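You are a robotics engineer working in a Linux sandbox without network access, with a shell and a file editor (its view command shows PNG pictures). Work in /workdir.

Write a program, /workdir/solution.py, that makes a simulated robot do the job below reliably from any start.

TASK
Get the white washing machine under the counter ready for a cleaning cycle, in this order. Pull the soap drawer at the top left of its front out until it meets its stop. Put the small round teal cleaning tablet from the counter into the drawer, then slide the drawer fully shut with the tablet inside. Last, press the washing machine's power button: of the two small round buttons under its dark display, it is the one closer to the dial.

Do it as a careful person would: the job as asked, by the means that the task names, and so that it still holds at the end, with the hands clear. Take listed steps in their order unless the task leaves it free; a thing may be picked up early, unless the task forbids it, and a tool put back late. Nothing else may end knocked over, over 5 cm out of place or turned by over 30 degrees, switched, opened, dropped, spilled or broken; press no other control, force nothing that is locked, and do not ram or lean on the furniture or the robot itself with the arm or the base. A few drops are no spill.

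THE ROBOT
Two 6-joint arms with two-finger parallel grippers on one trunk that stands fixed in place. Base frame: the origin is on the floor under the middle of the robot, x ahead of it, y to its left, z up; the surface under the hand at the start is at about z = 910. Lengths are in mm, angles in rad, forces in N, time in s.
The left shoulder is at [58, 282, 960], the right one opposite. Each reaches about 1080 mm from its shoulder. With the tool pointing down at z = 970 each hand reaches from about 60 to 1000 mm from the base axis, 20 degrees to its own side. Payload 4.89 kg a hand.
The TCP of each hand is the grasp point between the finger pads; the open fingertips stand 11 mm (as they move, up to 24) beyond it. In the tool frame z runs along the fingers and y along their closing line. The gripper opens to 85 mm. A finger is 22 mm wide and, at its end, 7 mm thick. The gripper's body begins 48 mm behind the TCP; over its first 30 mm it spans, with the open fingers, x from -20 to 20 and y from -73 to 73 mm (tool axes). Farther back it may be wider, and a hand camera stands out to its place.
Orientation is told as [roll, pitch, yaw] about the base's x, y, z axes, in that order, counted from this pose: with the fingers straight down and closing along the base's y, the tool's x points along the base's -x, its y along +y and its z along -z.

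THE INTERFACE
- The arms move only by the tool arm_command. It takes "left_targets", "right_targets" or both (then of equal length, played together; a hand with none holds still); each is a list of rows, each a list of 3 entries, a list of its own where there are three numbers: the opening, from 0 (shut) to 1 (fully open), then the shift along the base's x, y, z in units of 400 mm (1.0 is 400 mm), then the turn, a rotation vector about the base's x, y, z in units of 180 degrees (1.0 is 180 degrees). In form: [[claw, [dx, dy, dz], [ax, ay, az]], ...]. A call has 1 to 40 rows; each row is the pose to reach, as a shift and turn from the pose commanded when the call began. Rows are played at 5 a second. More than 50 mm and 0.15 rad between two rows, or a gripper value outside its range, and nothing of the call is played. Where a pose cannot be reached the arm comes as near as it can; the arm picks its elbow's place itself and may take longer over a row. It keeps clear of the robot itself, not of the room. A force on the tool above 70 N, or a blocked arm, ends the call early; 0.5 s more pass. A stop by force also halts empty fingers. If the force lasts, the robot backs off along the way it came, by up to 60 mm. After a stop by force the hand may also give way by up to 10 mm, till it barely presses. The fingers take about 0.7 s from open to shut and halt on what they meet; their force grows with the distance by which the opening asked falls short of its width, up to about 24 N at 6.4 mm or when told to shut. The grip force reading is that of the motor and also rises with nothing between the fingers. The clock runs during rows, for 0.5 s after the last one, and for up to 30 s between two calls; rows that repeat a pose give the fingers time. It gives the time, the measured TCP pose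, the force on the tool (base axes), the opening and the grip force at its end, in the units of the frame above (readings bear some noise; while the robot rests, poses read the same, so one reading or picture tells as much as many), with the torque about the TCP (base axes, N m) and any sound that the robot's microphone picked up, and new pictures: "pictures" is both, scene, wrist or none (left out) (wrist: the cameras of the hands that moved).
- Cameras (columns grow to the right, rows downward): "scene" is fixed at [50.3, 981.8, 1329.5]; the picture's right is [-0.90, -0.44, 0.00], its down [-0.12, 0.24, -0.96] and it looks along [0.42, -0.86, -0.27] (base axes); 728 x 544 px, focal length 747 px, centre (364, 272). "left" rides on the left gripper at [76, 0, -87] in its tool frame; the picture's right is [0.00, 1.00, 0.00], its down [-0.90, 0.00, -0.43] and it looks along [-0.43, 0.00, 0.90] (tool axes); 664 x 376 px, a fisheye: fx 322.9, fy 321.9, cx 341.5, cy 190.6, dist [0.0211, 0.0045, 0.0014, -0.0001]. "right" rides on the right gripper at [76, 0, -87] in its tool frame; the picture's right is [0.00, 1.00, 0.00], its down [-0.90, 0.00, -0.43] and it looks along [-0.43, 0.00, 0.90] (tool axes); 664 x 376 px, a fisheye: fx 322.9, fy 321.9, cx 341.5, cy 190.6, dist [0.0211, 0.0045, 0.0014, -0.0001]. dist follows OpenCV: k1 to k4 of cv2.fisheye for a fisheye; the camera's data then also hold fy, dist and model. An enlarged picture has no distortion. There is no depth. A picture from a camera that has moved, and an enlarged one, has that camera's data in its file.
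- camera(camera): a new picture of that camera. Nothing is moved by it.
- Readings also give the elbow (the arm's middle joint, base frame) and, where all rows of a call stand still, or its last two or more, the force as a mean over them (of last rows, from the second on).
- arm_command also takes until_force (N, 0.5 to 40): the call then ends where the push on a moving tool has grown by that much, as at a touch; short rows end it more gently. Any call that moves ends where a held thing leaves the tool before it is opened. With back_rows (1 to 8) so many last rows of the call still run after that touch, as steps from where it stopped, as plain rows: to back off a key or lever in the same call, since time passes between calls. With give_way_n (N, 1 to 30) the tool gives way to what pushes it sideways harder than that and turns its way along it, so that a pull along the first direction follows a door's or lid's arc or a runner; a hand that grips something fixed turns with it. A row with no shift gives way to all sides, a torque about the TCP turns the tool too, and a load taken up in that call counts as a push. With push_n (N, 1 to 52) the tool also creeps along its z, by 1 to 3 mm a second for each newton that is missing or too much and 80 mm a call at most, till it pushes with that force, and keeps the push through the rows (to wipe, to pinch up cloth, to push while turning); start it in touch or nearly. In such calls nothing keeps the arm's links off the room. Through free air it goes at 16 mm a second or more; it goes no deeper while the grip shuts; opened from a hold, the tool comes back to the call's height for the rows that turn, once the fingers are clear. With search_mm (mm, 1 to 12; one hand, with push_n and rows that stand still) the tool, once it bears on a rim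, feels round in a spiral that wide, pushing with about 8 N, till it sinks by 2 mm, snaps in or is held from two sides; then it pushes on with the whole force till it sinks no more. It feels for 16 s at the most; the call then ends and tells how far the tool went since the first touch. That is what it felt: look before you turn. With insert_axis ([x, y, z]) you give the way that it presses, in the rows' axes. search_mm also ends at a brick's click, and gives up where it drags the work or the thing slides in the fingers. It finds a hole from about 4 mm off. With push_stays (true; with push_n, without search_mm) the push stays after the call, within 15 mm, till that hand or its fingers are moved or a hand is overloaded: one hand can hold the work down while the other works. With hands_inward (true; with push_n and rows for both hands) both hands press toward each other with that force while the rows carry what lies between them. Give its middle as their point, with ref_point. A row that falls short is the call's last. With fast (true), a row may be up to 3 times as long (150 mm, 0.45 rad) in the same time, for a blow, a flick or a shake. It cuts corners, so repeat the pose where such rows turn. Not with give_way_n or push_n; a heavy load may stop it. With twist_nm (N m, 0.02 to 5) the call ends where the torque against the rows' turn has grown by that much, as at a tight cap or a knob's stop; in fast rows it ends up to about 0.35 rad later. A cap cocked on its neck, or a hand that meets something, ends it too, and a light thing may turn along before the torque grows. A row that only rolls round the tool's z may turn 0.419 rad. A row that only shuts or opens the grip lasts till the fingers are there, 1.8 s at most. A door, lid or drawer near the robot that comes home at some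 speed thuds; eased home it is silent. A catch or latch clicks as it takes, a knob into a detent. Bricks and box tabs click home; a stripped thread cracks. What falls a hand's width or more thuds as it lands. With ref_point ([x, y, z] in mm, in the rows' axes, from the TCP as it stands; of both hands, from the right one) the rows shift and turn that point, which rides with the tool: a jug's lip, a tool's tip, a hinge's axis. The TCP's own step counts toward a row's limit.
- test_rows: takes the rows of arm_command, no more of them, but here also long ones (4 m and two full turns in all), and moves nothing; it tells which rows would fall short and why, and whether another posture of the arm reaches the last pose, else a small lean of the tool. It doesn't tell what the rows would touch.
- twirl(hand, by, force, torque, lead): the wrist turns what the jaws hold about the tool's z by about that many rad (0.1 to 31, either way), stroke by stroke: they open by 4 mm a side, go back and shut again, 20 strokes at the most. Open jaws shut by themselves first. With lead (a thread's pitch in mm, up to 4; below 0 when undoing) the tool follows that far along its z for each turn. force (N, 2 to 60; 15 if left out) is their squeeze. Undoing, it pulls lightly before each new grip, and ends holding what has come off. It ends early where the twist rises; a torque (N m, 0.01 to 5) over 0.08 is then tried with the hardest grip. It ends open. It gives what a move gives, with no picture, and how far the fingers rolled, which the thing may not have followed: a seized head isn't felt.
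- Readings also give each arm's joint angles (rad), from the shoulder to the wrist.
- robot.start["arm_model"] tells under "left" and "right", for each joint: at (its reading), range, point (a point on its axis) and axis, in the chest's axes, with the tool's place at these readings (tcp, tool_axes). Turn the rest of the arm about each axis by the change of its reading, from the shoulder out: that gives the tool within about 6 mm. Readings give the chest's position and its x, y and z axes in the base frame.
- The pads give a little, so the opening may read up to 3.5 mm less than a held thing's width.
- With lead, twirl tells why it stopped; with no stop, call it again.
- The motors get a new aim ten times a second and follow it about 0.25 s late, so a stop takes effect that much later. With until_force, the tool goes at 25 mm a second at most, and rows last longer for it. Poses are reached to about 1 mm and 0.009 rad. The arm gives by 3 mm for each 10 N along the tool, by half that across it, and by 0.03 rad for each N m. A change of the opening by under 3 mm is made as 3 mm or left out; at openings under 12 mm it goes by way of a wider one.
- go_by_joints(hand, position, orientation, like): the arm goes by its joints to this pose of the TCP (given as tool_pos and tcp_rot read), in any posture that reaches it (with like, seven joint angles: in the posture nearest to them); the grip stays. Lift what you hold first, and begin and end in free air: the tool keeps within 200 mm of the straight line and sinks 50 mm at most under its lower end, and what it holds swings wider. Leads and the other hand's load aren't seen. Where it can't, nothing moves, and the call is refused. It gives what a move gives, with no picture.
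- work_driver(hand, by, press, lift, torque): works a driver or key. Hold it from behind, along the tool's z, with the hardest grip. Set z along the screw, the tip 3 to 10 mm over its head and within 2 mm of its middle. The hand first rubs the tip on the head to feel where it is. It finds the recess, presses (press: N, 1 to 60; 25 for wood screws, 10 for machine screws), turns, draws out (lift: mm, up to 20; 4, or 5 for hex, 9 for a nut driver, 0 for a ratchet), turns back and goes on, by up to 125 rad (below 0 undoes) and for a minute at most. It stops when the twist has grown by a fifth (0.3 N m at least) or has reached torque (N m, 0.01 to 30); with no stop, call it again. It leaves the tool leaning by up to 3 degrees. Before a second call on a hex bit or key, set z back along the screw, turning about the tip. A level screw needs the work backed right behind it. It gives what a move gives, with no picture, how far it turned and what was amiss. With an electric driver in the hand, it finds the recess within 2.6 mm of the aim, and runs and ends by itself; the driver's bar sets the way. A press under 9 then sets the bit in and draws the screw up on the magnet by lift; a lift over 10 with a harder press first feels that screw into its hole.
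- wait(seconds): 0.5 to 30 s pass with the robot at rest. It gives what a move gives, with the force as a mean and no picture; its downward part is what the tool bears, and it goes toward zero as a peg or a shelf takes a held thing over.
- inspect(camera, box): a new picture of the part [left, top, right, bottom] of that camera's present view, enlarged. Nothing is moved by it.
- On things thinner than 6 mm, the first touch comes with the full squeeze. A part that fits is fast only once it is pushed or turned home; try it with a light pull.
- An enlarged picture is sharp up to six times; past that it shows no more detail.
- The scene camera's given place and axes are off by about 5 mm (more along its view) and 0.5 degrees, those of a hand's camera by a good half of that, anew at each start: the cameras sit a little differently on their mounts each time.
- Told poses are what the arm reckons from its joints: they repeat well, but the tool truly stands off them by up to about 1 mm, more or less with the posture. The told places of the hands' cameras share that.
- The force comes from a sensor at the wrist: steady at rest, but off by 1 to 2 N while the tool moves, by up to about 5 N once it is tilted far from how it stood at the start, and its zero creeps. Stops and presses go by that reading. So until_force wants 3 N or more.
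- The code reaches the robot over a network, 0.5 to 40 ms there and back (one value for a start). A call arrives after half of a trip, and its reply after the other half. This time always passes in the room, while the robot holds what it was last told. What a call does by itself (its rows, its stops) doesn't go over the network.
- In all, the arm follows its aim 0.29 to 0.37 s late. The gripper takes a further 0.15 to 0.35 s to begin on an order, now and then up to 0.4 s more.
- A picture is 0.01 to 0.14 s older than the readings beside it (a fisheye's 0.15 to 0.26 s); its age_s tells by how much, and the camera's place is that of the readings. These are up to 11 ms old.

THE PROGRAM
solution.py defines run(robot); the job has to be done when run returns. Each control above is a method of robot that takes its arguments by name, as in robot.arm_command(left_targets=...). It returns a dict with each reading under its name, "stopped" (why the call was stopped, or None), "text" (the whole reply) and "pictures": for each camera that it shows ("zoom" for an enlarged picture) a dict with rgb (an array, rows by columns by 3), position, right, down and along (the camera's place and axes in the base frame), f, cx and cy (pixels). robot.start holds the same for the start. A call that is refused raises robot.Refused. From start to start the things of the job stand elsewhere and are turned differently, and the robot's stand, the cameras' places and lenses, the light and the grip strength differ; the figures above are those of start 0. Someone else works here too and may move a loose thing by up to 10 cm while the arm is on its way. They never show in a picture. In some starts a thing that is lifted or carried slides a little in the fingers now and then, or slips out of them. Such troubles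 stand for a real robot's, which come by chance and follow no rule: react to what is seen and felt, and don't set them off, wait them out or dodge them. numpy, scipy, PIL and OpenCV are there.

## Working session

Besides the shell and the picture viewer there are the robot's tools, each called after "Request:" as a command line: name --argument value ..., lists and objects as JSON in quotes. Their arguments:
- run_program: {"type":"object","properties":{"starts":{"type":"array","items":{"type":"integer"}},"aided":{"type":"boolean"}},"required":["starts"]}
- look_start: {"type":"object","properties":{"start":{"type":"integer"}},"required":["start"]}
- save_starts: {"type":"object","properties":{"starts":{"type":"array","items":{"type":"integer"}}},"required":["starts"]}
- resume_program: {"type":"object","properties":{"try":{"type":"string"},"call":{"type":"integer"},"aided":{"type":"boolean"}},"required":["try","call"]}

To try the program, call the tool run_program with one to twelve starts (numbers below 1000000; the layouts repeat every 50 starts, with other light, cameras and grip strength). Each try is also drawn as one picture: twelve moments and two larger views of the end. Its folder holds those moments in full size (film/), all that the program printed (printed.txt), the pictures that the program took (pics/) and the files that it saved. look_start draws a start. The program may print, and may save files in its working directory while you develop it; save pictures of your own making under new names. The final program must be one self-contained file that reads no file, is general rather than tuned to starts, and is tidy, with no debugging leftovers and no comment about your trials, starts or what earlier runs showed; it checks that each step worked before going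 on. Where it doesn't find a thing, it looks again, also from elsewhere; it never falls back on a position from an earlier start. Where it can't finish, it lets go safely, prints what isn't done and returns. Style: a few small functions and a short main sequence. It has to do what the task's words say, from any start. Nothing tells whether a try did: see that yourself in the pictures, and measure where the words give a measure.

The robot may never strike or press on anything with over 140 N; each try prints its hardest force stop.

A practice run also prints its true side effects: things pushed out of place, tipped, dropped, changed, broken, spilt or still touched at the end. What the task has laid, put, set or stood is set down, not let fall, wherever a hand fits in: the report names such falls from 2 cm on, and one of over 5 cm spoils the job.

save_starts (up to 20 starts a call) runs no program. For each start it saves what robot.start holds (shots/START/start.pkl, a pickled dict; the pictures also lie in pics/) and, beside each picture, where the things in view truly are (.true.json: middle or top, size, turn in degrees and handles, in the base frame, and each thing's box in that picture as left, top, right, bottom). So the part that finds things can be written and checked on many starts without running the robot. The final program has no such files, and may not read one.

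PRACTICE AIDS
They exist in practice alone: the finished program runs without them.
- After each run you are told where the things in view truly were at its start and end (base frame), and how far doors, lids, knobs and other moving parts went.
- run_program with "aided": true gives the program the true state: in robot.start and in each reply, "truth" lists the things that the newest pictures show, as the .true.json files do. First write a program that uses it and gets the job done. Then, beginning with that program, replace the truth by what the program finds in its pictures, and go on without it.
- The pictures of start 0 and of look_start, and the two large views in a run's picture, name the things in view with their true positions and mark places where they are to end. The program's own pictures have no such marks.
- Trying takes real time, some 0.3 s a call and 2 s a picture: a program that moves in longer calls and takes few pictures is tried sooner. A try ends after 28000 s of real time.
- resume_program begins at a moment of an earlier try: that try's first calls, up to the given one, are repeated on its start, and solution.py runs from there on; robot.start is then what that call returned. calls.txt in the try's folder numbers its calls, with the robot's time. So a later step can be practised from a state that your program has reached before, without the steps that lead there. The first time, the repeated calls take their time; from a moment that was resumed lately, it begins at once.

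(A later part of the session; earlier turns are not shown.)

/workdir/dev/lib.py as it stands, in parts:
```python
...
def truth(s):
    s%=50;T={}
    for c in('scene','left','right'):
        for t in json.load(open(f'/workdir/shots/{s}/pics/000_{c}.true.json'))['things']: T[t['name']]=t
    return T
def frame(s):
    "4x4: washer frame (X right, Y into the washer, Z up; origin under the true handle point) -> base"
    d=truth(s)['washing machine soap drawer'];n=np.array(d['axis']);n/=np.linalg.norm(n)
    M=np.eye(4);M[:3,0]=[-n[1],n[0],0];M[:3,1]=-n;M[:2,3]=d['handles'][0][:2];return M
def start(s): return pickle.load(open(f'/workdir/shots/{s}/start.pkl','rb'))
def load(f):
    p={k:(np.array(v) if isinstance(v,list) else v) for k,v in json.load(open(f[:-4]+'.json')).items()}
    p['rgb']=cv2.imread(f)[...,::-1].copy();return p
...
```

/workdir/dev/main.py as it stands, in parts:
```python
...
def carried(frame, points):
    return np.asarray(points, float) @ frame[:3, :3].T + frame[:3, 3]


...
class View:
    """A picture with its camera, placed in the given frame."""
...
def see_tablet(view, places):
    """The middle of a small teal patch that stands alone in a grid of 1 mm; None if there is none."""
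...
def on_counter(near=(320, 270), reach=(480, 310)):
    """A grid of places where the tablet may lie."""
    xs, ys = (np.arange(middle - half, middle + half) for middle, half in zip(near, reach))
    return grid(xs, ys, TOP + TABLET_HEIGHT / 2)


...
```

```bash
cd /workdir; wc dev/main.py dev/dbg.py; cat dev/main.py
```

```text
  710  4490 34482 dev/main.py
   32   197  1736 dev/dbg.py
  742  4687 36218 total
"""Readies the washing machine: pulls the soap drawer, lays the tablet in, shuts it and presses power."""
import cv2
import numpy as np
from scipy.optimize import least_squares
from scipy.signal import fftconvolve
from scipy.spatial import cKDTree
from scipy.spatial.transform import Rotation

# Lengths are in mm. The work is laid out in the washer's frame, which is found in the pictures: x to the
# right along its front, y into it, z up, the origin on the floor under the front of the drawer's handle.
X, Y, Z = np.eye(3)
TOP, UNDERSIDE, EDGE, WALL = 910., 870., -32., -160.    # the counter, and the wall it ends at
FRONT = 24.                                             # the face of the control panel
DISPLAY, DISPLAY_HALF = np.array([392.5, FRONT, 796.5]), np.array([74.5, 15.5])
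HANDLE = np.array([42., -4., 758.])                     # the TCP at the handle, a fingertip on the drawer
TRAVEL, TRAY_FLOOR, TRAY_RIM = 200., 740., 815.         # the drawer
TABLET_HEIGHT = 7.
FURNITURE = np.array([                                  # boxes that the arm keeps off
    [[-400, -900, 0], [WALL, 600, 2500]],               # side wall
    [[WALL, 570, 0], [2500, 700, 2500]],                # back wall
    [[WALL, EDGE, UNDERSIDE], [2500, 570, TOP]],        # counter
    [[WALL, 20, 0], [2500, 570, UNDERSIDE]],            # the machines
    [[-30, -25, 240], [1100, 30, 668]],                 # their doors
    [[610, 225, TOP], [1060, 570, 1265]],               # towel warmer
    [[200, 435, TOP], [460, 535, 1102]],                # radio
    [[-100, 390, TOP], [0, 500, 1135]],                 # softener
    [[WALL, 340, 1440], [2500, 570, 1700]],             # shelf
    [[WALL, -805, 1388], [163, -100, 1440]],            # airer
    [[WALL, -805, 1440], [70, -100, 1560]],
    [[120, -365, 1218], [175, -160, 1400]],             # the laundry on it
    [[0, -640, 1305], [172, -460, 1400]],
    [[0, -775, 1320], [50, -630, 1400]],
    [[-112, -625, 1212], [-65, -295, 1400]]])
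CLUTTER = np.array([[WALL, 0, TOP], [2500, 570, TOP + 65]])     # where loose things may stand
OPEN_DRAWER = np.array([[-105, -TRAVEL, 720], [112, 30, 828]])
DOUBT = np.array([[WALL, EDGE - 80, 0], [2500, 570, TOP + 40]])  # where the counter may be, seen from afar

PLATFORM = np.array([[[-300, -560, 740], [170, 560, 800]]])     # the robot's own, in its base frame
JOINT_LOW = np.array([-2.9, -1.5, 0.16, 0.3, 0.35, -2.98])
JOINT_HIGH = np.array([2.9, 1.9, 2.7, 4.65, 2.88, 2.98])
TIP, PAD = 24.3, 11.                                    # the fingertips beyond the TCP; half a pad's width


class Trouble(Exception):
    """A step that could not be finished."""


class Halted(Trouble):
    """A move through free air that ended early."""


# Poses and distances

def unit(v):
    return np.asarray(v, float) / np.linalg.norm(v)


def pose(position, along=Z, side=X):
    """A 4x4 pose whose z is `along` and whose x is as near to `side` as it can be."""
    z = unit(along)
    y = unit(np.cross(z, side))
    return np.vstack([np.column_stack([np.cross(y, z), y, z, position]), [0, 0, 0, 1]])


def upright(position, turn):
    return pose(position, Z, [np.cos(turn), np.sin(turn), 0])


def shifted(tool, by):
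    return np.vstack([np.column_stack([tool[:3, :3], tool[:3, 3] + by]), tool[3]])


def backed(tool, by):
    return shifted(tool, -by * tool[:3, 2])


def carried(frame, points):
    return np.asarray(points, float) @ frame[:3, :3].T + frame[:3, 3]


def leaning(tip, lean, heading, side=1):
    """A pose with the fingertips at `tip`, pointing down and by `lean` toward `heading` (degrees).

    The fingers close level. The camera is on the upper side, or with side -1 on the lower.
    """
    lean, heading = np.radians([lean, heading])
    toward = np.cos(heading) * X + np.sin(heading) * Y
    along = np.sin(lean) * toward - np.cos(lean) * Z
    return pose(tip - TIP * along, along, side * toward)


def at_handle(out):
    """The pose at the handle of a drawer that is so far out: one finger over the other, the wrist off the door."""
    return pose(HANDLE - out * Y, [-0.4506, 0.8844, -0.1219], -X)


def line(start, end, step=40., turn=0.12):
    """The poses of a straight move, without its first."""
    way = end[:3, 3] - start[:3, 3]
    spin = Rotation.from_matrix(end[:3, :3] @ start[:3, :3].T).as_rotvec()
    count = int(max(np.linalg.norm(way) / step, np.linalg.norm(spin) / turn)) + 1
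    parts = np.arange(1, count + 1)[:, None] / count
    poses = np.tile(start, (count, 1, 1))
    poses[:, :3, :3] = Rotation.from_rotvec(parts * spin).as_matrix() @ start[:3, :3]
    poses[:, :3, 3] += parts * way
    return poses


def box_gap(centres, radii, boxes):
    """The least gap between any of the balls and any of the boxes, for each posture."""
    points = centres[..., None, :]
    outside = np.maximum(np.maximum(boxes[:, 0] - points, points - boxes[:, 1]), 0)
    return (np.linalg.norm(outside, axis=-1).min(-1) - radii).min(-1)


def ball_gap(centres, radii, others, other_radii):
    apart = np.linalg.norm(centres[:, :, None] - others[:, None], axis=-1)
    return (apart - radii[:, None] - other_radii).min((1, 2))


# The robot

def skeleton(shoulder, sign, joints):
    """For rows of joint angles: the tool poses, and balls that cover the arm, the hand's last (base frame)."""
    heading, lift, elbow, bend, lean, roll = np.atleast_2d(joints).T[..., None]
    ahead = np.cos(heading) * X + sign * np.sin(heading) * Y
    inward = sign * np.cross(Z, ahead)

    def raised(angle):
        return np.sin(angle) * ahead + np.cos(angle) * Z

    knee = shoulder + 425 * raised(lift)
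    cuff = knee + 392 * raised(lift + elbow) + 134 * inward
    link = raised(lift + elbow - bend + np.pi / 2)
    z = np.sin(lean) * raised(lift + elbow - bend + np.pi) + np.cos(lean) * inward
    x = -np.cos(roll) * link - sign * np.sin(roll) * np.cross(z, link)
    y, wrist = np.cross(z, x), cuff + 100 * link
    tcp = wrist + 242.2 * z
    rods = [(shoulder + 138 * inward, knee + 138 * inward, 56, 6), (knee + 160 * inward, knee, 60, 3),
            (knee, cuff - 134 * inward, 44, 8), (cuff - 140 * inward, cuff, 42, 3),
            (cuff - 15 * link, wrist, 42, 3), (wrist - 15 * z, tcp - 110 * z, 40, 4),
            (tcp - 65 * z - 48 * y, tcp - 65 * z + 48 * y, 25, 3), (tcp - 25 * z, tcp, 20, 2),
            (tcp + 84 * x - 103 * z, tcp + 50 * x - 110 * z, 27, 2)]
    centres = np.concatenate([np.linspace(a, b, n, axis=1) for a, b, _, n in rods], 1)
    tools = np.tile(np.eye(4), (len(tcp), 1, 1))
    tools[:, :3] = np.stack([x, y, z, tcp], -1)
    return tools, centres, np.concatenate([[r] * n for _, _, r, n in rods])


class Arm:
    """The right arm, which does all the work, with poses in the washer's frame. The left arm stays as it is."""

    def __init__(self, robot):
        self.robot, self.state = robot, dict(robot.start)
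        self.frame, self.obstacles, self.opening = np.eye(4), [CLUTTER], 85.
        chest = np.array(self.state["chest position"])
        self.shoulder = chest + [60, -420, 0]
        self.other = skeleton(chest + [60, 420, 0], -1, np.delete(self.state["left_joint angles"], 2))[1:]

    def call(self, control, **arguments):
        try:
            reply = getattr(self.robot, control)(**arguments)
        except self.robot.Refused as refusal:
            raise Trouble(f"the robot refused: {refusal}") from refusal
        self.state.update(reply)
        return reply

    @property
    def joints(self):
        return np.delete(self.state["right_joint angles"], 2)

    @property
    def tool(self):
        axes = Rotation.from_euler("xyz", self.state["right_tcp_rot"]).apply([-Z, -X])
        return np.linalg.inv(self.frame) @ pose(self.state["right_tool_pos"], *axes)

    @property
    def holds(self):
        """Whether the fingers are shut on something as wide as the tablet or the handle."""
        return self.opening == 0 and 12 < self.state["right_opening"] < 35

    def solve(self, tools):
        """The joint angles for tool poses; NaN where a pose is out of reach."""
        tools = self.frame @ np.reshape(tools, (-1, 4, 4))
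        x, z = tools[:, :3, 0], tools[:, :3, 2]
        wrist = tools[:, :3, 3] - 242.2 * z - self.shoulder
        with np.errstate(invalid="ignore"):
            heading = np.arctan2(wrist[:, 1], wrist[:, 0]) - np.arcsin(134 / np.hypot(*wrist.T[:2]))
            ahead = np.outer(np.cos(heading), X) + np.outer(np.sin(heading), Y)
            left = np.cross(Z, ahead)
            link = np.cross(z, left)
            lean = np.arctan2(np.linalg.norm(link, axis=1), (z * left).sum(1))
            link /= np.sin(lean)[:, None]
            out, up = ((wrist - 100 * link) * ahead).sum(1), (wrist - 100 * link)[:, 2]
            elbow = np.arccos((out ** 2 + up ** 2 - 425 ** 2 - 392 ** 2) / (2 * 425 * 392))
            lift = np.arctan2(out, up) - np.arctan2(392 * np.sin(elbow), 425 + 392 * np.cos(elbow))
            bend = (lift + elbow + np.pi / 2 - np.arctan2((link * ahead).sum(1), link[:, 2])) % (2 * np.pi)
            roll = np.arctan2((np.cross(x, link) * z).sum(1), -(link * x).sum(1))
        joints = np.column_stack([heading, lift, elbow, bend, lean, roll])
        joints[~((joints > JOINT_LOW) & (joints < JOINT_HIGH)).all(1)] = np.nan
        return joints

    def clearance(self, joints, obstacles=None, hand=True):
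        """How far each posture keeps from the furniture, the obstacles and the robot (the hand too, if asked)."""
        _, centres, radii = skeleton(self.shoulder, 1, joints)
        boxes = np.array([*FURNITURE, *(self.obstacles if obstacles is None else obstacles)])
        parts = slice(None if hand else -7)
        gaps = [box_gap(carried(np.linalg.inv(self.frame), centres[:, parts]), radii[parts], boxes),
                box_gap(centres[:, 3:], radii[3:], PLATFORM), ball_gap(centres, radii, *self.other),
                ball_gap(centres[:, -7:], radii[-7:], centres[:, :18], radii[:18]) + 15]
        return np.nan_to_num(np.min(gaps, 0), nan=-1e3)

    def route(self, goal, margin=30.):
        """Joint angles along a short way to `goal` that keeps clear of everything."""
        ends = np.array([self.joints, self.solve(goal)[0]])
        spare = self.clearance(ends) - 3
        if spare[1] < -3:
            raise Trouble("the arm has no room to get there")

        def filled(corners):
            return np.vstack([np.linspace(a, b, int(np.abs(b - a) @ [16, 16, 12, 8, 8, 6]) + 2)[1:]
                              for a, b in zip(corners, corners[1:])])

        def clear(way):
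            wanted = (spare + 60 * np.linalg.norm(way[:, None] - ends, axis=-1)).min(1).clip(None, margin)
            return all((self.clearance(way[k::4]) >= wanted[k::4]).all() for k in range(min(4, len(way))))

        random = np.random.default_rng(0)
        for spread in np.linspace(0, 0.7, 1500):
            parts = np.sort(random.random((random.integers(1, 3), 1)), 0)
            vias = ends[0] + parts * (ends[1] - ends[0]) + random.normal(0, spread, (len(parts), 6))
            way = filled([ends[0], *vias.clip(JOINT_LOW, JOINT_HIGH), ends[1]])
            if clear(way):
                return way
        if margin < 20:
            raise Trouble("the arm finds no clear way")
        return self.route(goal, margin / 2)

    def play(self, poses, **options):
        """Runs through the poses; returns why the robot stopped early, if it did."""
        axes = self.frame[:3, :3]
        for first in range(0, len(poses), 40):
            now = self.tool
            rows = [[self.opening / 85, (axes @ (p[:3, 3] - now[:3, 3]) / 400).tolist(),
                     (axes @ Rotation.from_matrix(p[:3, :3] @ now[:3, :3].T).as_rotvec() / np.pi).tolist()]
                    for p in poses[first:first + 40]]
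            stopped = self.call("arm_command", right_targets=rows, **options)["stopped"]
            if stopped:
                return stopped
        return None

    def move(self, *goals, step=30., **options):
        """Straight moves from goal to goal."""
        return self.play([p for a, b in zip([self.tool, *goals], goals) for p in line(a, b, step)], **options)

    def travel(self, goal):
        """A move through free air, round whatever is in the way."""
        marks = np.linalg.inv(self.frame) @ skeleton(self.shoulder, 1, self.route(goal))[0]
        poses = [self.tool]
        for mark, after in zip(marks, [*marks[1:], goal]):
            if len(line(poses[-1], after, 44, 0.135)) > 1:
                poses.extend(line(poses[-1], mark, 44, 0.135))
        stopped = self.play([*poses[1:], *line(poses[-1], goal)])
        if stopped or np.linalg.norm(self.tool[:3, 3] - goal[:3, 3]) > 10:
            raise Halted(f"the arm did not get through: {stopped or 'it fell short'}")

    def grip(self, opening):
        self.opening = opening
        self.play([self.tool] * 3)

    def look(self, corners=None):
        """A view from the hand's camera; with corners, an enlarged one of what lies between them."""
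        view = View(self.call("camera", camera="right")["pictures"]["right"], self.frame)
        if corners is None:
            return view
        pixels = np.transpose(view.pixels(np.array(corners))).clip(0, view.rgb.shape[1::-1])
        box = [int(value) for value in (*pixels.min(0), *pixels.max(0))]
        return View(self.call("inspect", camera="right", box=box)["pictures"]["zoom"], self.frame)


# Seeing

class View:
    """A picture with its camera, placed in the given frame."""

    def __init__(self, picture, frame=np.eye(4)):
        self.lens, self.rgb = picture, np.asarray(picture["rgb"], np.float32) / 255
        self.eye = carried(np.linalg.inv(frame), picture["position"])
        self.axes = frame[:3, :3].T @ np.column_stack([picture[k] for k in ("right", "down", "along")])

    def pixels(self, points):
        x, y, z = np.moveaxis((points - self.eye) @ self.axes, -1, 0)
        off = np.hypot(x, y) + 1e-9
        angle = np.minimum(np.arctan2(off, z), 1.5)
        if self.lens.get("model") == "fisheye":
            scale = angle * np.polyval([*self.lens["dist"][::-1], 1], angle ** 2) / off
        else:
            scale = np.tan(angle) / off
        return (np.float32(self.lens["cx"] - 0.5 + self.lens["f"] * x * scale),
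                np.float32(self.lens["cy"] - 0.5 + self.lens.get("fy", self.lens["f"]) * y * scale))

    def colours(self, points):
        """The colours at a grid of points; NaN where the picture doesn't show them."""
        return cv2.remap(self.rgb, *self.pixels(points), cv2.INTER_LINEAR, borderValue=[np.nan] * 3)

    def detail(self, points, normal):
        """How finely the picture shows a surface at these points, from 0 to 1."""
        rays = points - self.eye
        far = np.linalg.norm(rays, axis=-1)
        return np.minimum(self.lens["f"] / far * np.sqrt(np.abs(rays @ normal) / far) / 0.6, 1)
< truncated lines 315-400 >
...eturn upright(fit.x[:3] * [1, 1, 0], fit.x[3])
    return None


def see_rings(view, places, radius, count):
    """The middles of the clearest round outlines of that radius in a grid of 0.5 mm; fewer if there aren't so many."""
    light = cv2.GaussianBlur(np.log(np.nan_to_num(view.colours(places).mean(-1)) + 0.05), (0, 0), 1.2)
    slope = np.gradient(light, axis=0) + 1j * np.gradient(light, axis=1)
    span = np.arange(-radius - 2, radius + 2.1, 0.5)
    spokes = span[:, None] + 1j * span
    ring = np.abs(np.abs(spokes) - radius) < 1
    fit = fftconvolve(slope ** 2 / (np.abs(slope) ** 2 + 0.008 ** 2), ring * np.exp(-2j * np.angle(spokes)), "same").real
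    fit, found = fit / ring.sum(), []
    while len(found) < count and fit.max() > 0.3:
        found.append(places[np.unravel_index(fit.argmax(), fit.shape)])
        fit[np.linalg.norm(places - found[-1], axis=-1) < 3 * radius] = 0
    return found


def see_power_button(view):
    """Of the two buttons under the display, the one that is closer to the dial; None if they aren't all seen."""
    buttons = see_rings(view, grid(np.arange(290, 485, 0.5), FRONT - 4, np.arange(738, 779, 0.5)), 8.5, 2)
    dials = see_rings(view, grid(np.arange(135, 300, 0.5), FRONT - 22, np.arange(735, 820, 0.5)), 21., 1)
    if len(buttons) < 2 or not dials:
        return None
    return min(buttons, key=lambda button: np.linalg.norm(button - dials[0]))


def display_lit(view):
    light = view.colours(grid(DISPLAY[0] + np.arange(-35, 35.), FRONT, DISPLAY[2] + np.arange(-9, 9.))).mean(-1)
    return (light > 0.55).mean() > 0.05


def see_tablet(view, places):
    """The middle of a small teal patch that stands alone in a grid of 1 mm; None if there is none."""
    wood = view.rgb[woodiness(view.rgb) > 0.9]
    balance = [1, 0.75, 0.47] / np.median(wood, 0) if len(wood) > 2000 else 1
    hue, saturation, _ = hsv(view.colours(places) * balance)
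    green = (hue > 110) & (hue < 200) & (saturation > 0.22)
    teal = green * np.clip(1.2 - np.abs(hue - 175) / 25, 0, 1)
    apart = np.hypot(*np.mgrid[-26:27, -26:27])
    disc, ring = apart < 8, np.abs(apart - 23) < 3
    fit = fftconvolve(teal, disc / disc.sum(), "same") - fftconvolve(green * 1., ring / ring.sum(), "same")
    if fit.max() < 0.35:
        return None
    middle = places[np.unravel_index(fit.argmax(), fit.shape)]
    for _ in range(3):
        middle = places[green & (np.linalg.norm(places - middle, axis=-1) < 17)].mean(0)
    return middle


def on_counter(near=(320, 270), reach=(480, 310)):
    """A grid of places where the tablet may lie."""
    xs, ys = (np.arange(middle - half, middle + half) for middle, half in zip(near, reach))
    return grid(xs, ys, TOP + TABLET_HEIGHT / 2)


def taken_places(views, spot):
    """The places round the tablet where something may stand: those that no view looks through to the wood."""
    taken = [np.zeros((1, 3))]
    for height in np.arange(TOP + 10, TOP + 61, 10):
        places = grid(spot[0] + np.arange(-160, 161, 4), spot[1] + np.arange(-160, 161, 4), height)
        eye = views[-1].eye
        behind = eye + (places - eye) * (spot[2] - eye[2]) / (height - eye[2])
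        free = (np.linalg.norm(behind - spot, axis=-1) < 19) | (places[..., 1] < EDGE)
        for view in views:
            free |= woodiness(view.colours(places)) > 0.6
        taken.append(places[cv2.morphologyEx(np.uint8(~free), cv2.MORPH_OPEN, np.ones((3, 3))) > 0])
    return cKDTree(np.vstack(taken))


# Planning

def hand_outline():
    """Points on the half-open gripper and its camera, in the tool's frame."""
    heights = np.arange(0, 120, 8.)
    widths = np.interp(heights, [0, 25, 40, 90, 120], [11, 12, 20, 22, 38])
    spans = np.interp(heights, [0, 30, 45, 85, 120], [30, 36, 50, 68, 38])
    fingers = [[x * w, y * s, TIP - h] for h, w, s in zip(heights, widths, spans)
               for x in (-1, 1) for y in (-1, -0.5, 0, 0.5, 1)]
    return np.array(fingers + [[x, y, z] for x in (-60, -30, 30, 60, 95) for y in (-25, 25) for z in (-80, -115)])


def choose_grasp(arm, spot, taken):
    """The approach to the most upright grasp of the tablet that is in reach and leaves the hand room."""
    outline, choices = hand_outline(), []
    for lean in (0, 8, 16, 24, 30, 36, 42, 48):
        slope = np.tan(np.radians(lean))
        ahead = (min(5 / max(slope, 0.01), 2 * PAD) - 5 * slope) / 2    # of the pads' lowest corner
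        for heading, side in [(heading, side) for heading in range(0, 360, 10) for side in (1, -1)]:
            grasp = leaning(np.array([*spot[:2], TOP + 1]), lean, heading, side)
            across = side * grasp[:3, 0]
            grasp = shifted(grasp, PAD * across - ahead * unit(across * [1, 1, 0]))
            way = line(shifted(backed(grasp, 110 * np.hypot(1, slope)), 8 * Z), grasp, 25)
            joints = arm.solve(way)
            if np.isnan(joints).any():
                continue
            points = np.vstack([carried(tool, outline) for tool in way])
            room = min(taken.query(points)[0].min(), box_gap(points, 0, FURNITURE[FURNITURE[:, 1, 2] > TOP]),
                       arm.clearance(joints, hand=False).min() + 5, arm.clearance(joints[0])[0] + 15)
            ease = 15 * min(joints[-1, 2], 0.4) - 0.5 * abs(joints[0, 5] - 2) - lean * (0.3 if side > 0 else 0.45)
            if room > 4:
                choices.append((min(room, 20) + ease, way[0], grasp))
    if not choices:
        raise Trouble("the fingers have no room at the tablet")
    return max(choices, key=lambda choice: choice[0])[1:]


def way_into_tray(arm):
    """Poses that thread the hand between the counter's edge and the drawer's front, into the wide compartment."""
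    zs, xs, ys = np.transpose([[990, 70, 10], [980, 50, -45], [920, 10, -72], [865, -25, -90], [825, -45, -111],
                               [790, -45, -106], [779, -45, -103], [770, -45, -97], [764, -45, -89], [752, -45, -81]])
    for lowest in TRAY_FLOOR + np.array([-4, 4, 10, 16, 25]):
        for lean in range(14, 26, 2):
            slope, corner = np.tan(np.radians(lean)), PAD * np.sin(np.radians(lean))
            tips = [[np.interp(-z, -zs, xs) - max(TRAY_RIM - z, 0) * slope / 2, np.interp(-z, -zs, ys), z + corner]
                    for z in [*zs[zs > lowest], lowest]]
            way = [leaning(np.array(tip), lean, 180) for tip in tips]
            if arm.clearance(arm.solve(way), obstacles=[], hand=False).min() > 3:
                return way
    raise Trouble("the hand cannot reach into the drawer")


def hover(arm, spot, distance, leans=range(0, 60, 10), headings=range(0, 360, 15)):
    """Points the open hand at a spot of the counter, the camera as nearly above it as is easy."""
    poses = np.array([backed(leaning(np.array([*spot[:2], TOP]), lean, heading, side), distance)
                      for lean in leans for heading in headings for side in (1, -1)])
    joints = arm.solve(poses)
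    aside = np.linalg.norm((poses @ [76, 0, -87, 1])[:, :2] - spot[:2], axis=1)
    cost = aside + 25 * np.abs(joints - arm.joints).max(1) - 100 * np.minimum(joints[:, 2], 0.5)
    usable = np.flatnonzero(arm.clearance(joints) > 25)
    if len(usable):
        arm.opening = 85.
        arm.travel(poses[usable[cost[usable].argmin()]])
    return len(usable) > 0


# The steps

def look_at_panel(arm, see, what):
    """Looks at the control panel, from one place after another, until `see` finds its thing."""
    arm.opening = 85.
    for place in ([300, -215, 900], [380, -200, 915], [250, -230, 885]):
        arm.travel(pose(place, [-0.2, 1, -1], -Z))
        found = see(arm.look([[x, FRONT, z] for x in (130, 510) for z in (720, 835)]))
        if found is not None:
            return found
    raise Trouble(f"{what} is not to be seen")


def find_washer(arm):
    """Sets the frame: roughly from the first pictures, then from close by."""
    views = [View(picture) for picture in arm.state["pictures"].values()]
    matches = [(strength, *match_front(views, frame)) for strength, frame in counter_edges(views)]
    _, fit, arm.frame = max(matches, key=lambda match: match[0] * match[1])
    if fit < 25:
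        raise Trouble("no washing machine is in sight")
    arm.obstacles = [CLUTTER, DOUBT]
    for along in (320, 450, 230):
        arm.travel(pose([along, -240, 920], [-0.2, 1, -1], -Z))
        better = see_display(arm.look())
        if better is not None:
            arm.frame, arm.obstacles = arm.frame @ better, [CLUTTER]
            break
    arm.frame = arm.frame @ look_at_panel(arm, see_display, "the display")


def open_drawer(arm):
    """Feels for the drawer's front, takes its handle and pulls it out to its stop."""
    arm.opening = 45.
    arm.travel(at_handle(60))
    arm.move(at_handle(25))
    if not arm.move(at_handle(-20), step=3, until_force=5):
        raise Trouble("the drawer's front is not where it was seen")
    arm.frame = shifted(arm.frame, (arm.tool[1, 3] - HANDLE[1]) * arm.frame[:3, 1])
    for force in (15, 25, 40):
        if not arm.holds:
            arm.move(at_handle(HANDLE[1] - arm.tool[1, 3] + 4))
            arm.grip(0)
        if not arm.holds:
            raise Trouble("the fingers did not close on the handle")
        left = arm.tool[1, 3] - (HANDLE[1] - TRAVEL - 25)
        stopped = arm.move(shifted(arm.tool, -left * Y), step=6, until_force=force, give_way_n=5)
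        if stopped and arm.holds and arm.tool[1, 3] < HANDLE[1] - TRAVEL:
            break
    else:
        raise Trouble("the drawer did not come out to its stop")
    arm.move(shifted(arm.tool, -1.5 * Y))
    arm.grip(45)
    arm.move(shifted(arm.tool, 20 * X - 45 * Y))
    arm.obstacles = [CLUTTER, OPEN_DRAWER]


def find_tablet(arm):
    """Looks over the counter, from one place after another; returns the tablet's place and the views of it."""
    stations = [([130, 70], 330, (30, 40), range(90, 130, 10)), ([110, 280], 240), ([-30, 90], 240),
                ([400, 200], 240), ([170, 80], 240), ([-30, 280], 200), ([260, 340], 200)]
    for station in stations:
        if hover(arm, *station):
            wide = arm.look()
            spot = see_tablet(wide, on_counter())
            if spot is not None and hover(arm, spot, 170):
                close = arm.look()
                spot = see_tablet(close, on_counter(spot, (130, 130)))
                if spot is not None:
                    return spot, [wide, close]
    raise Trouble("the tablet is not to be seen on the counter")


def pick_tablet(arm):
    """One try at taking the tablet, given up if it has moved; tells whether it is in the hand."""
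    spot, views = find_tablet(arm)
    above, grasp = choose_grasp(arm, spot, taken_places(views, spot))
    arm.opening = 44.
    arm.travel(above)
    seen = see_tablet(arm.look(), on_counter(spot, (45, 45)))
    if seen is None or np.linalg.norm(seen - spot) > 10:
        return False
    grasp = shifted(grasp, seen - spot)
    arm.move(shifted(grasp, 12 * Z), step=15)
    arm.move(shifted(grasp, -8 * Z), step=1.5, until_force=4)
    down = arm.tool[2, 3] < grasp[2, 3] + 2
    arm.move(shifted(arm.tool, 2.5 * Z))
    now = see_tablet(arm.look(), on_counter(seen, (45, 45)))
    if down and now is not None and np.linalg.norm(now - seen) < 6:
        arm.grip(0)
    stopped = arm.move(shifted(arm.tool, 12 * Z), above, step=12)
    return arm.holds and not stopped


def lay_tablet(arm, way):
    """Carries the tablet into the drawer and sets it down; tells whether it is then seen to lie there."""
    arm.travel(way[0])
    if not arm.move(*way[1:5], step=25):
        arm.move(*way[5:], step=3, until_force=5)
    if arm.holds and arm.tool[2, 3] < way[-1][2, 3] + 15:
        arm.move(shifted(arm.tool, 1.5 * Z))
        arm.grip(28)
    arm.move(*[p for p in way[:2:-1] if p[2, 3] > arm.tool[2, 3] + 3], way[2], step=6, until_force=10)
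    if arm.holds:
        raise Trouble("the hand did not get down into the drawer")
    for aside in (0, 60, 110):
        arm.move(shifted(way[2], aside * X))
        tray = grid(np.arange(-100, 110.), np.arange(-175, 20.), TRAY_FLOOR + TABLET_HEIGHT / 2)
        if see_tablet(arm.look(), tray) is not None:
            return True
    return False


def load_tablet(arm):
    """Moves the tablet from the counter into the drawer, anew if it was moved or has slipped."""
    way = way_into_tray(arm)
    for _ in range(6):
        try:
            if pick_tablet(arm) and lay_tablet(arm, way):
                return
        except Halted:
            arm.play([arm.tool] * 4)
            if arm.holds:
                raise
    raise Trouble("the tablet could not be brought into the drawer")


def shut_drawer(arm):
    """Pushes the drawer home with a fingertip, as far in as it was felt to be at first."""
    arm.opening = 45.
    arm.travel(at_handle(TRAVEL + 45))
    arm.move(at_handle(TRAVEL + 15))
    for force in (15, 25, 40):
        if arm.move(at_handle(-18), step=6, until_force=force) and arm.tool[1, 3] > HANDLE[1] - 1:
            break
    else:
        raise Trouble("the drawer does not go fully shut")
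    arm.move(shifted(arm.tool, 20 * X - 55 * Y))
    arm.obstacles = [CLUTTER]


def press_power(arm):
    """Presses the button with the foremost corner of the shut fingers, harder each time, until the display lights."""
    arm.frame = arm.frame @ look_at_panel(arm, see_display, "the display")
    for force in (8, 20, 38):
        press = pose(look_at_panel(arm, see_power_button, "the power button"), [-0.17, 0.93, -0.34], -Z)
        corners = np.array([[x, y, TIP] for x in (-PAD, PAD) for y in (-7, 7)]) @ press[:3, :3].T
        press = shifted(press, -corners[corners[:, 1].argmax()])
        arm.opening = 0.
        arm.travel(shifted(press, -70 * Y))
        arm.move(shifted(press, -15 * Y))
        arm.move(shifted(press, 22 * Y), step=1.5, until_force=force)
        arm.move(shifted(press, -70 * Y))
        if look_at_panel(arm, display_lit, "the display"):
            return
    raise Trouble("the display stays dark")


def let_go(arm):
    """Sets down what the hand carries, opens the fingers and draws back."""
    if arm.holds and arm.tool[2, 2] < -0.5:
        arm.move(shifted(arm.tool, (TRAY_FLOOR - arm.tool[2, 3]) * Z), step=4, until_force=5)
    if arm.holds:
        arm.grip(arm.state["right_opening"] + 10)
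    arm.move(backed(arm.tool, 40), step=4, until_force=8)


def run(robot):
    arm = Arm(robot)
    steps = [("find the washing machine", find_washer), ("pull the soap drawer out", open_drawer),
             ("put the tablet into the drawer", load_tablet), ("shut the drawer", shut_drawer),
             ("press the power button", press_power)]
    for number, (_, step) in enumerate(steps):
        try:
            step(arm)
        except Trouble as trouble:
            print(f"Stopped, as {trouble}. Not done: {', '.join(name for name, _ in steps[number:])}.")
            return let_go(arm)
    print("The tablet is in the shut drawer and the washing machine is switched on.")
```

```bash
cd /workdir; cat dev/dbg.py; cat dev/lib.py; cat dev/v7.py; ls runs; ls dev
```

```text
# ---- development logging
import sys as _sys, time as _time
_log = open("log.txt", "w")
def _say(*a):
    print(*a, file=_log, flush=True)
def _wrap(name):
    f = globals()[name]
    def g(*a, **k):
        t = _time.process_time(); r = f(*a, **k)
        s = r
        if name == "see_display" and r is not None: s = (r[:2, 3].round(1), round(np.degrees(np.arctan2(r[1, 0], r[0, 0])), 2))
        if name == "choose_grasp": s = (r[1][:3, 3].round(1), r[1][:3, 2].round(2), a[0].solve(r[1]).round(2))
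        if name == "see_tablet" and r is not None: s = r.round(1)
        _say(" ", name, s, f"{_time.process_time() - t:.1f}s")
        return r
    globals()[name] = g
for _n in ("see_display", "see_tablet", "see_power_button", "display_lit", "choose_grasp", "pick_tablet", "lay_tablet"): _wrap(_n)
_call = Arm.call
def _logged(self, control, **k):
    r = _call(self, control, **k)
    if control == "arm_command":
        fr = _sys._getframe(1)
        while fr.f_code.co_name in ("play", "move", "grip", "travel"): last = fr.f_code.co_name; fr = fr.f_back
        extra = [l[:160] for l in r["text"].split("\n") if not l.startswith(("left", "right_", "right joints", "chest", "clock", "stopped"))]
        _say(f"{r['clock']:.0f}", fr.f_code.co_name, len(k["right_targets"]), self.tool[:3, 3].round(1), "F", (np.array(r["right_force"]) @ self.frame[:3, :3]).round(0), "o", r["right_opening"],
             (r["stopped"] or "").replace("the force on the tool changed by as much as was asked", "TOUCH").split("; the commanded")[0][11:200], *extra)
    else:
        _say("  pic", control, "frame", self.frame[:2, 3].round(1), round(np.degrees(np.arctan2(self.frame[1, 0], self.frame[0, 0])), 2))
    return r
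Arm.call = _logged
import pickle,json,numpy as np,cv2,os,glob
def truth(s):
    s%=50;T={}
    for c in('scene','left','right'):
        for t in json.load(open(f'/workdir/shots/{s}/pics/000_{c}.true.json'))['things']: T[t['name']]=t
    return T
def frame(s):
    "4x4: washer frame (X right, Y into the washer, Z up; origin under the true handle point) -> base"
    d=truth(s)['washing machine soap drawer'];n=np.array(d['axis']);n/=np.linalg.norm(n)
    M=np.eye(4);M[:3,0]=[-n[1],n[0],0];M[:3,1]=-n;M[:2,3]=d['handles'][0][:2];return M
def start(s): return pickle.load(open(f'/workdir/shots/{s}/start.pkl','rb'))
def load(f):
    p={k:(np.array(v) if isinstance(v,list) else v) for k,v in json.load(open(f[:-4]+'.json')).items()}
    p['rgb']=cv2.imread(f)[...,::-1].copy();return p
def project(p,P):
    d=np.asarray(P,float)-p['position'];x,y,z=d@p['right'],d@p['down'],d@p['along']
    if p.get('model')=='fisheye':
        r=np.hypot(x,y)+1e-9;t=np.arctan2(r,z);k=p['dist'];s=t*(1+k[0]*t**2+k[1]*t**4+k[2]*t**6+k[3]*t**8)/r
    else: s=np.where(z>1,1/np.maximum(z,1),1e6)
    return np.stack([p['cx']+p['f']*x*s,p['cy']+p.get('fy',p['f'])*y*s],-1)
def ray(p,x,y):
    a,b=(x-p['cx'])/p['f'],(y-p['cy'])/p.get('fy',p['f'])
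    if p.get('model')=='fisheye':
        r=np.hypot(a,b);t=r;k=p['dist']
        for _ in range(8): t=r/(1+k[0]*t**2+k[1]*t**4+k[2]*t**6+k[3]*t**8)
        a,b=a*np.tan(t)/r,b*np.tan(t)/r
    d=a*p['right']+b*p['down']+p['along'];return d/np.linalg.norm(d)
def plane(p,M,axis,val,r1,r2,res,grid=0):
    "axis 2: top view (X right, Y up); axis 1: front view (X right, Z up); axis 0: side view (Y right, Z up)"
    a=np.arange(r1[0],r1[1],res);b=np.arange(r2[1],r2[0],-res);A,B=np.meshgrid(a,b);C=np.full_like(A,val,dtype=float)
    P=np.stack({2:[A,B,C],1:[A,C,B],0:[C,A,B]}[axis],-1)@M[:3,:3].T+M[:3,3]
    uv=project(p,P).astype(np.float32)-0.5
    im=cv2.remap(p['rgb'][...,::-1].copy(),uv[...,0],uv[...,1],cv2.INTER_LINEAR)
    if grid:
        for v in range(int(np.ceil(r1[0]/grid))*grid,int(r1[1]),grid):
            x=int((v-r1[0])/res);im[::4,x]=(0,255,255);cv2.putText(im,str(v),(x+1,im.shape[0]-4),0,0.35,(0,255,255),1)
        for v in range(int(np.ceil(r2[0]/grid))*grid+grid,int(r2[1]),grid):
            y=int((r2[1]-v)/res);im[y,::4]=(0,255,255);cv2.putText(im,str(v),(1,y-2),0,0.35,(0,255,255),1)
    return im
import sys,glob,re;from main import *;import lib
for f in sorted(glob.glob('../runs/0[01]*/pics/*.png')):
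    s=int(re.search(r'start(\d+)',f)[1]);p=lib.load(f);v=View(p,lib.frame(s))
    if not(-420<v.eye[1]<-250 and 850<v.eye[2]<960) : continue
    r=see_display(v);b=see_power_button(v)
    print(f[8:],v.eye.round(),None if r is None else ((carried(r,DISPLAY)-DISPLAY)[:2].round(1),round(np.degrees(np.arctan2(r[1,0],r[0,0])),2)),b,display_lit(v))
004_start40
005_start14
005_start2
005_start38
005_start5
006_start0
007_start0
008_start0
009_start0
010_start0
011_start50
011_start88
aid.py
arm.py
c1.py
c2.py
core.py
dbg.py
fake.py
lib.py
m1.png
m2.png
main.py
meas.py
mont.py
s1.py
steps.py
t1.py
t2.py
t3.py
t4.py
t5.py
t6.py
t7.py
t8.py
table.py
table2.py
v1.py
v2.py
v3.py
v4.py
v5.py
v6.py
v7.py
vis.py
x1.py
x2.py
```

```bash
cd /workdir; sed -n 310,404p dev/main.py; cat dev/mont.py; cat dev/fake.py
```

```text
        return np.minimum(self.lens["f"] / far * np.sqrt(np.abs(rays @ normal) / far) / 0.6, 1)


def grid(xs, ys, zs):
    """The points of a plane: two of the arguments are ranges, which become its rows and columns."""
    return np.stack(np.meshgrid(xs, ys, zs, indexing="ij"), -1).squeeze().astype(float)


def hsv(colours):
    return np.moveaxis(cv2.cvtColor(np.float32(np.nan_to_num(colours)), cv2.COLOR_RGB2HSV), -1, 0)


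def woodiness(colours):
    """From 1 for the colour of the counter's wood to 0 for others."""
    hue, saturation, value = hsv(colours)
    return np.clip((saturation - 0.28) / 0.16, 0, 1) * (np.abs(hue - 29) < 15) * (value > 0.17)


def plainness(colours):
    """From 1 for pale colours, as of the walls and the washer, to 0 for strong or dark ones."""
    _, saturation, value = hsv(colours)
    return np.clip((0.42 - saturation) / 0.12, 0, 1) * (value > 0.2)


def contrast(colours):
    """How much lighter each place is than the places round it; 0 where nothing is seen."""
    seen = np.float32(np.isfinite(colours[..., 0]))
    light = np.log(np.nan_to_num(colours).mean(-1) + 0.05) * seen
    return (light - cv2.GaussianBlur(light, (0, 0), 6) / (cv2.GaussianBlur(seen, (0, 0), 6) + 1e-6)) * seen


def counter_edges(views):
    """The clearest straight borders of wood that face the robot: their strengths, and frames along them."""
    span, votes = np.arange(-1500, 1500, 6.), 0
    top = grid(span, span, TOP)
    for view in views:
        faces = np.array([view.colours(top), view.colours(top - (TOP - UNDERSIDE) * Z)])
        vote = np.minimum(*map(woodiness, faces)) - np.maximum(*map(plainness, faces))
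        votes = votes + vote * np.isfinite(faces).all((0, -1)) * view.detail(top, Z)
    places, votes, edges = top[votes != 0], votes[votes != 0], []
    for turn in np.radians(np.arange(-225, 45, 1.)):
        frame = upright([0, 0, 0], turn)
        summed = np.cumsum(np.bincount((places @ frame[:3, 1] / 4).clip(0, 400).astype(int), votes, 401)[1:-1])
        rise = summed[12:] - 2 * summed[6:-6] + summed[:-12]
        edges.append((rise.max(), shifted(frame, (4 * (rise.argmax() + 8) - EDGE) * frame[:3, 1])))
    peaks = [edge for k, edge in enumerate(edges) if edge[0] == max(e[0] for e in edges[max(k - 6, 0):k + 7])]
    return sorted(peaks, key=lambda edge: -edge[0])[:4]


def match_front(views, frame):
    """Slides a sketch of washer and dryer along the frame's x; returns how well it fits best, and the frame there."""
    xs, zs = np.arange(-1900, 1900, 8.), np.arange(-60, 860, 8.)
    x, _, z = np.moveaxis(grid(np.arange(-250, 1100, 8.), 0, zs), -1, 0)
    doors = np.minimum(np.hypot(x - 190, z - 430), np.hypot(x - 840, z - 430)) < 200
    display = (np.abs(x - DISPLAY[0]) < DISPLAY_HALF[0]) & (np.abs(z - DISPLAY[2]) < DISPLAY_HALF[1])
    sketch = np.select([z < 20, doors, display, x < WALL, x < -105, x < 490, x < 545, z > 720],
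                       [0.45, 0.48, 0.1, 0.8, 0.6, 1.0, 0.35, 0.25], 0.65)
    front = carried(frame, grid(xs, FRONT, zs))
    seen = np.zeros(front.shape[:2], np.float32)
    for view in views:
        if (view.eye - frame[:3, 3]) @ frame[:3, 1] < -150:
            seen += contrast(view.colours(front)).clip(-0.3, 0.3) * view.detail(front, frame[:3, 1])
    fits = cv2.matchTemplate(seen, contrast(np.float32(sketch[..., None])), cv2.TM_CCORR)[:, 0]
    return fits.max(), shifted(frame, (xs[fits.argmax()] + 250) * frame[:3, 0])


def see_display(view):
    """The washer's frame within the view's frame, from the outline of the dark display; None if it isn't seen."""
    places = grid(np.arange(200, 590, 0.5), FRONT, np.arange(730, 865, 0.5))
    light = np.nan_to_num(view.colours(places).mean(-1))
    dark = np.uint8(light < 0.5 * np.percentile(light, 70))
    for outline in cv2.findContours(dark, cv2.RETR_LIST, cv2.CHAIN_APPROX_NONE)[0]:
        height, length = np.sort(cv2.minAreaRect(outline)[1]) / 2
        if not (100 < length < 220 and 3.5 * height < length < 6.5 * height):
            continue
        points = places[outline[:, 0, 1], outline[:, 0, 0]]

        def misses(guess):
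            back = np.linalg.inv(upright(guess[:3], guess[3]))
            eye, rays = carried(back, view.eye), (points - view.eye) @ back[:3, :3].T
            hits = eye + rays * (FRONT - eye[1]) / rays[:, 1:2]
            return (np.abs(hits - DISPLAY)[:, ::2] - DISPLAY_HALF).max(1) - guess[4]

        centre = view.eye + (points.mean(0) - view.eye) * 2 * DISPLAY_HALF[0] / length
        fit = least_squares(misses, [*(centre - DISPLAY), 0, 0], loss="soft_l1", x_scale=[1, 1, 1, 0.005, 0.2])
        if np.abs(fit.fun).mean() < 0.8 and abs(fit.x[2]) < 15:
            return upright(fit.x[:3] * [1, 1, 0], fit.x[3])
    return None


def see_rings(view, places, radius, count):
    """The middles of the clearest round outlines of that radius in a grid of 0.5 mm; fewer if there aren't so many."""
    light = cv2.GaussianBlur(np.log(np.nan_to_num(view.colours(places).mean(-1)) + 0.05), (0, 0), 1.2)
    slope = np.gradient(light, axis=0) + 1j * np.gradient(light, axis=1)
    span = np.arange(-radius - 2, radius + 2.1, 0.5)
import sys,cv2,numpy as np
def mont(files,out,cols=3,w=None,labels=None):
    ims=[cv2.imread(f) if isinstance(f,str) else f for f in files]
    if w: ims=[cv2.resize(i,(w,int(i.shape[0]*w/i.shape[1])),interpolation=cv2.INTER_AREA) for i in ims]
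    H=max(i.shape[0] for i in ims);W=max(i.shape[1] for i in ims)
    rows=(len(ims)+cols-1)//cols
    M=np.zeros((rows*H,cols*W,3),np.uint8)
    for k,i in enumerate(ims):
        i=i.copy()
        lab=labels[k] if labels else (files[k][-32:] if isinstance(files[k],str) else str(k))
        cv2.putText(i,str(lab),(4,14),0,0.45,(0,255,255),1)
        M[k//cols*H:k//cols*H+i.shape[0],k%cols*W:k%cols*W+i.shape[1]]=i
    cv2.imwrite(out,M)
if __name__=='__main__':
    mont(sys.argv[4:],sys.argv[1],int(sys.argv[2]),int(sys.argv[3]) or None)
import sys;sys.path.insert(0,'/workdir/dev')
from lib import start,frame,truth
import numpy as np
class Fake:
    def __init__(s,n): s.start=start(n)
def teleport(arm,T):
    from scipy.spatial.transform import Rotation
    q=arm.solve(T)[0];B=arm.cell.frame@T;st=arm.cell.state
    st[arm.name+'_joint angles']=np.insert(q,2,0);st[arm.name+'_tool_pos']=B[:3,3]
    st[arm.name+'_tcp_rot']=Rotation.from_matrix(B[:3,:3]@np.diag([-1,1,-1.])).as_euler('xyz')
```

```bash
cd /workdir/dev; cat > v8.py <<'E'
import sys,glob,re;from main import *;import lib
for f in sorted(glob.glob('../runs/01*/pics/*right.png')):
    s=int(re.search(r'start(\d+)',f)[1]);p=lib.load(f);v=View(p,lib.frame(s))
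    if v.eye[2]<950: continue
    T=lib.truth(s)
    t=[x for k,x in T.items() if 'tablet' in k]
    tp=carried(np.linalg.inv(lib.frame(s)),t[0].get('middle',t[0].get('top'))).round(1) if t else None
    r=see_tablet(v,on_counter())
    print(f[8:],v.eye.round(),None if r is None else r.round(1),tp)
E
python3 v8.py; cat main.py dbg.py > ../solution.py
```

```text
Traceback (most recent call last):
  File "/workdir/dev/v8.py", line 7, in <module>
    tp=carried(np.linalg.inv(lib.frame(s)),t[0].get('middle',t[0].get('top'))).round(1) if t else None
       ~~~~~~~^^^^^^^^^^^^^^^^^^^^^^^^^^^^^^^^^^^^^^^^^^^^^^^^^^^^^^^^^^^^^^^^
  File "/workdir/dev/main.py", line 78, in carried
    return np.asarray(points, float) @ frame[:3, :3].T + frame[:3, 3]
           ~~~~~~~~~~~~~~~~~~~~~~~~~~^~~~~~~~~~~~~~~~~
ValueError: matmul: Input operand 0 does not have enough dimensions (has 0, gufunc core with signature (n?,k),(k,m?)->(n?,m?) requires 1)
```

```bash
cd /workdir/dev; python3 -c "
import lib
for k,v in lib.truth(0).items(): print(k,v)" | cut -c1-260
```

```text
washing machine soap drawer {'name': 'washing machine soap drawer', 'centre': [907.0, -121.0, 770.0], 'handles': [[836.0, -44.0, 751.0]], 'moves': 'slides', 'axis': [-0.71, 0.71, 0.0], 'now': 0.0, 'shut_open': [0.0, 200.0]}
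cleaning tablet {'name': 'cleaning tablet', 'centre': [900.0, -449.0, 913.0], 'size': [22.0, 22.0, 7.0], 'yaw': -172.0, 'tilt': 0, 'foot_top_z': [910.0, 917.0], 'box': [317, 315, 333, 328]}
washing machine power button {'name': 'washing machine power button', 'centre': [611.0, -300.0, 760.0], 'handles': [[610.0, -298.0, 760.0]], 'moves': 'slides', 'axis': [0.71, -0.71, 0.0], 'now': -0.0, 'shut_open': [0.0, 2.0]}
flannel {'name': 'flannel', 'centre': [622.0, -440.0, 913.0], 'corners': [[644.0, -621.0, 913.0], [803.0, -415.0, 913.0], [598.0, -251.0, 913.0], [438.0, -457.0, 913.0]], 'top_z': 914.0, 'own_corners': [[598.0, -251.0, 913.0], [438.0, -457.0, 913.0], [644.0, -
dosing cup {'name': 'dosing cup', 'centre': [951.0, -371.0, 940.0], 'size': [64.0, 61.0, 60.0], 'yaw': -135.0, 'tilt': 0, 'foot_top_z': [910.0, 970.0], 'box': [358, 330, 406, 385]}
washing machine start button {'name': 'washing machine start button', 'centre': [536.0, -374.0, 760.0], 'handles': [[535.0, -373.0, 760.0]], 'moves': 'slides', 'axis': [0.71, -0.71, 0.0], 'now': -0.0, 'shut_open': [0.0, 2.0]}
baby bib {'name': 'baby bib', 'centre': [340.0, 239.0, 1356.0], 'corners': [[390.0, 167.0, 1395.0], [413.0, 192.0, 1364.0], [293.0, 308.0, 1398.0], [267.0, 289.0, 1383.0]], 'top_z': 1416.0, 'own_corners': [[279.0, 278.0, 1318.0], [376.0, 185.0, 1310.0], [410.0
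radio {'name': 'radio', 'centre': [949.0, -624.0, 1006.0], 'size': [260.0, 86.0, 192.0], 'yaw': -135.0, 'tilt': 0, 'foot_top_z': [910.0, 1102.0], 'handles': [[949.0, -624.0, 1094.0]], 'box': [101, 278, 296, 455]}
towel warmer door {'name': 'towel warmer door', 'centre': [415.0, -798.0, 1109.0], 'handles': [[253.0, -882.0, 1110.0]], 'moves': 'turns', 'axis': [0.0, 0.0, -1.0], 'pivot': [552.0, -640.0, 1080.0], 'now': 0.0, 'shut_open': [0.0, 110.0], 'box': [-37, -90, 145,
tumble dryer water tank {'name': 'tumble dryer water tank', 'centre': [429.0, -559.0, 768.0], 'handles': [[362.0, -489.0, 751.0]], 'moves': 'slides', 'axis': [-0.71, 0.71, 0.0], 'now': 0.0, 'shut_open': [0.0, 200.0]}
washing machine program dial {'name': 'washing machine program dial', 'centre': [715.0, -184.0, 776.0], 'handles': [[713.0, -183.0, 776.0]], 'moves': 'turns', 'axis': [0.71, -0.71, 0.0], 'pivot': [722.0, -192.0, 776.0], 'now': 0.0, 'shut_open': [0.0, 315.0]}
```

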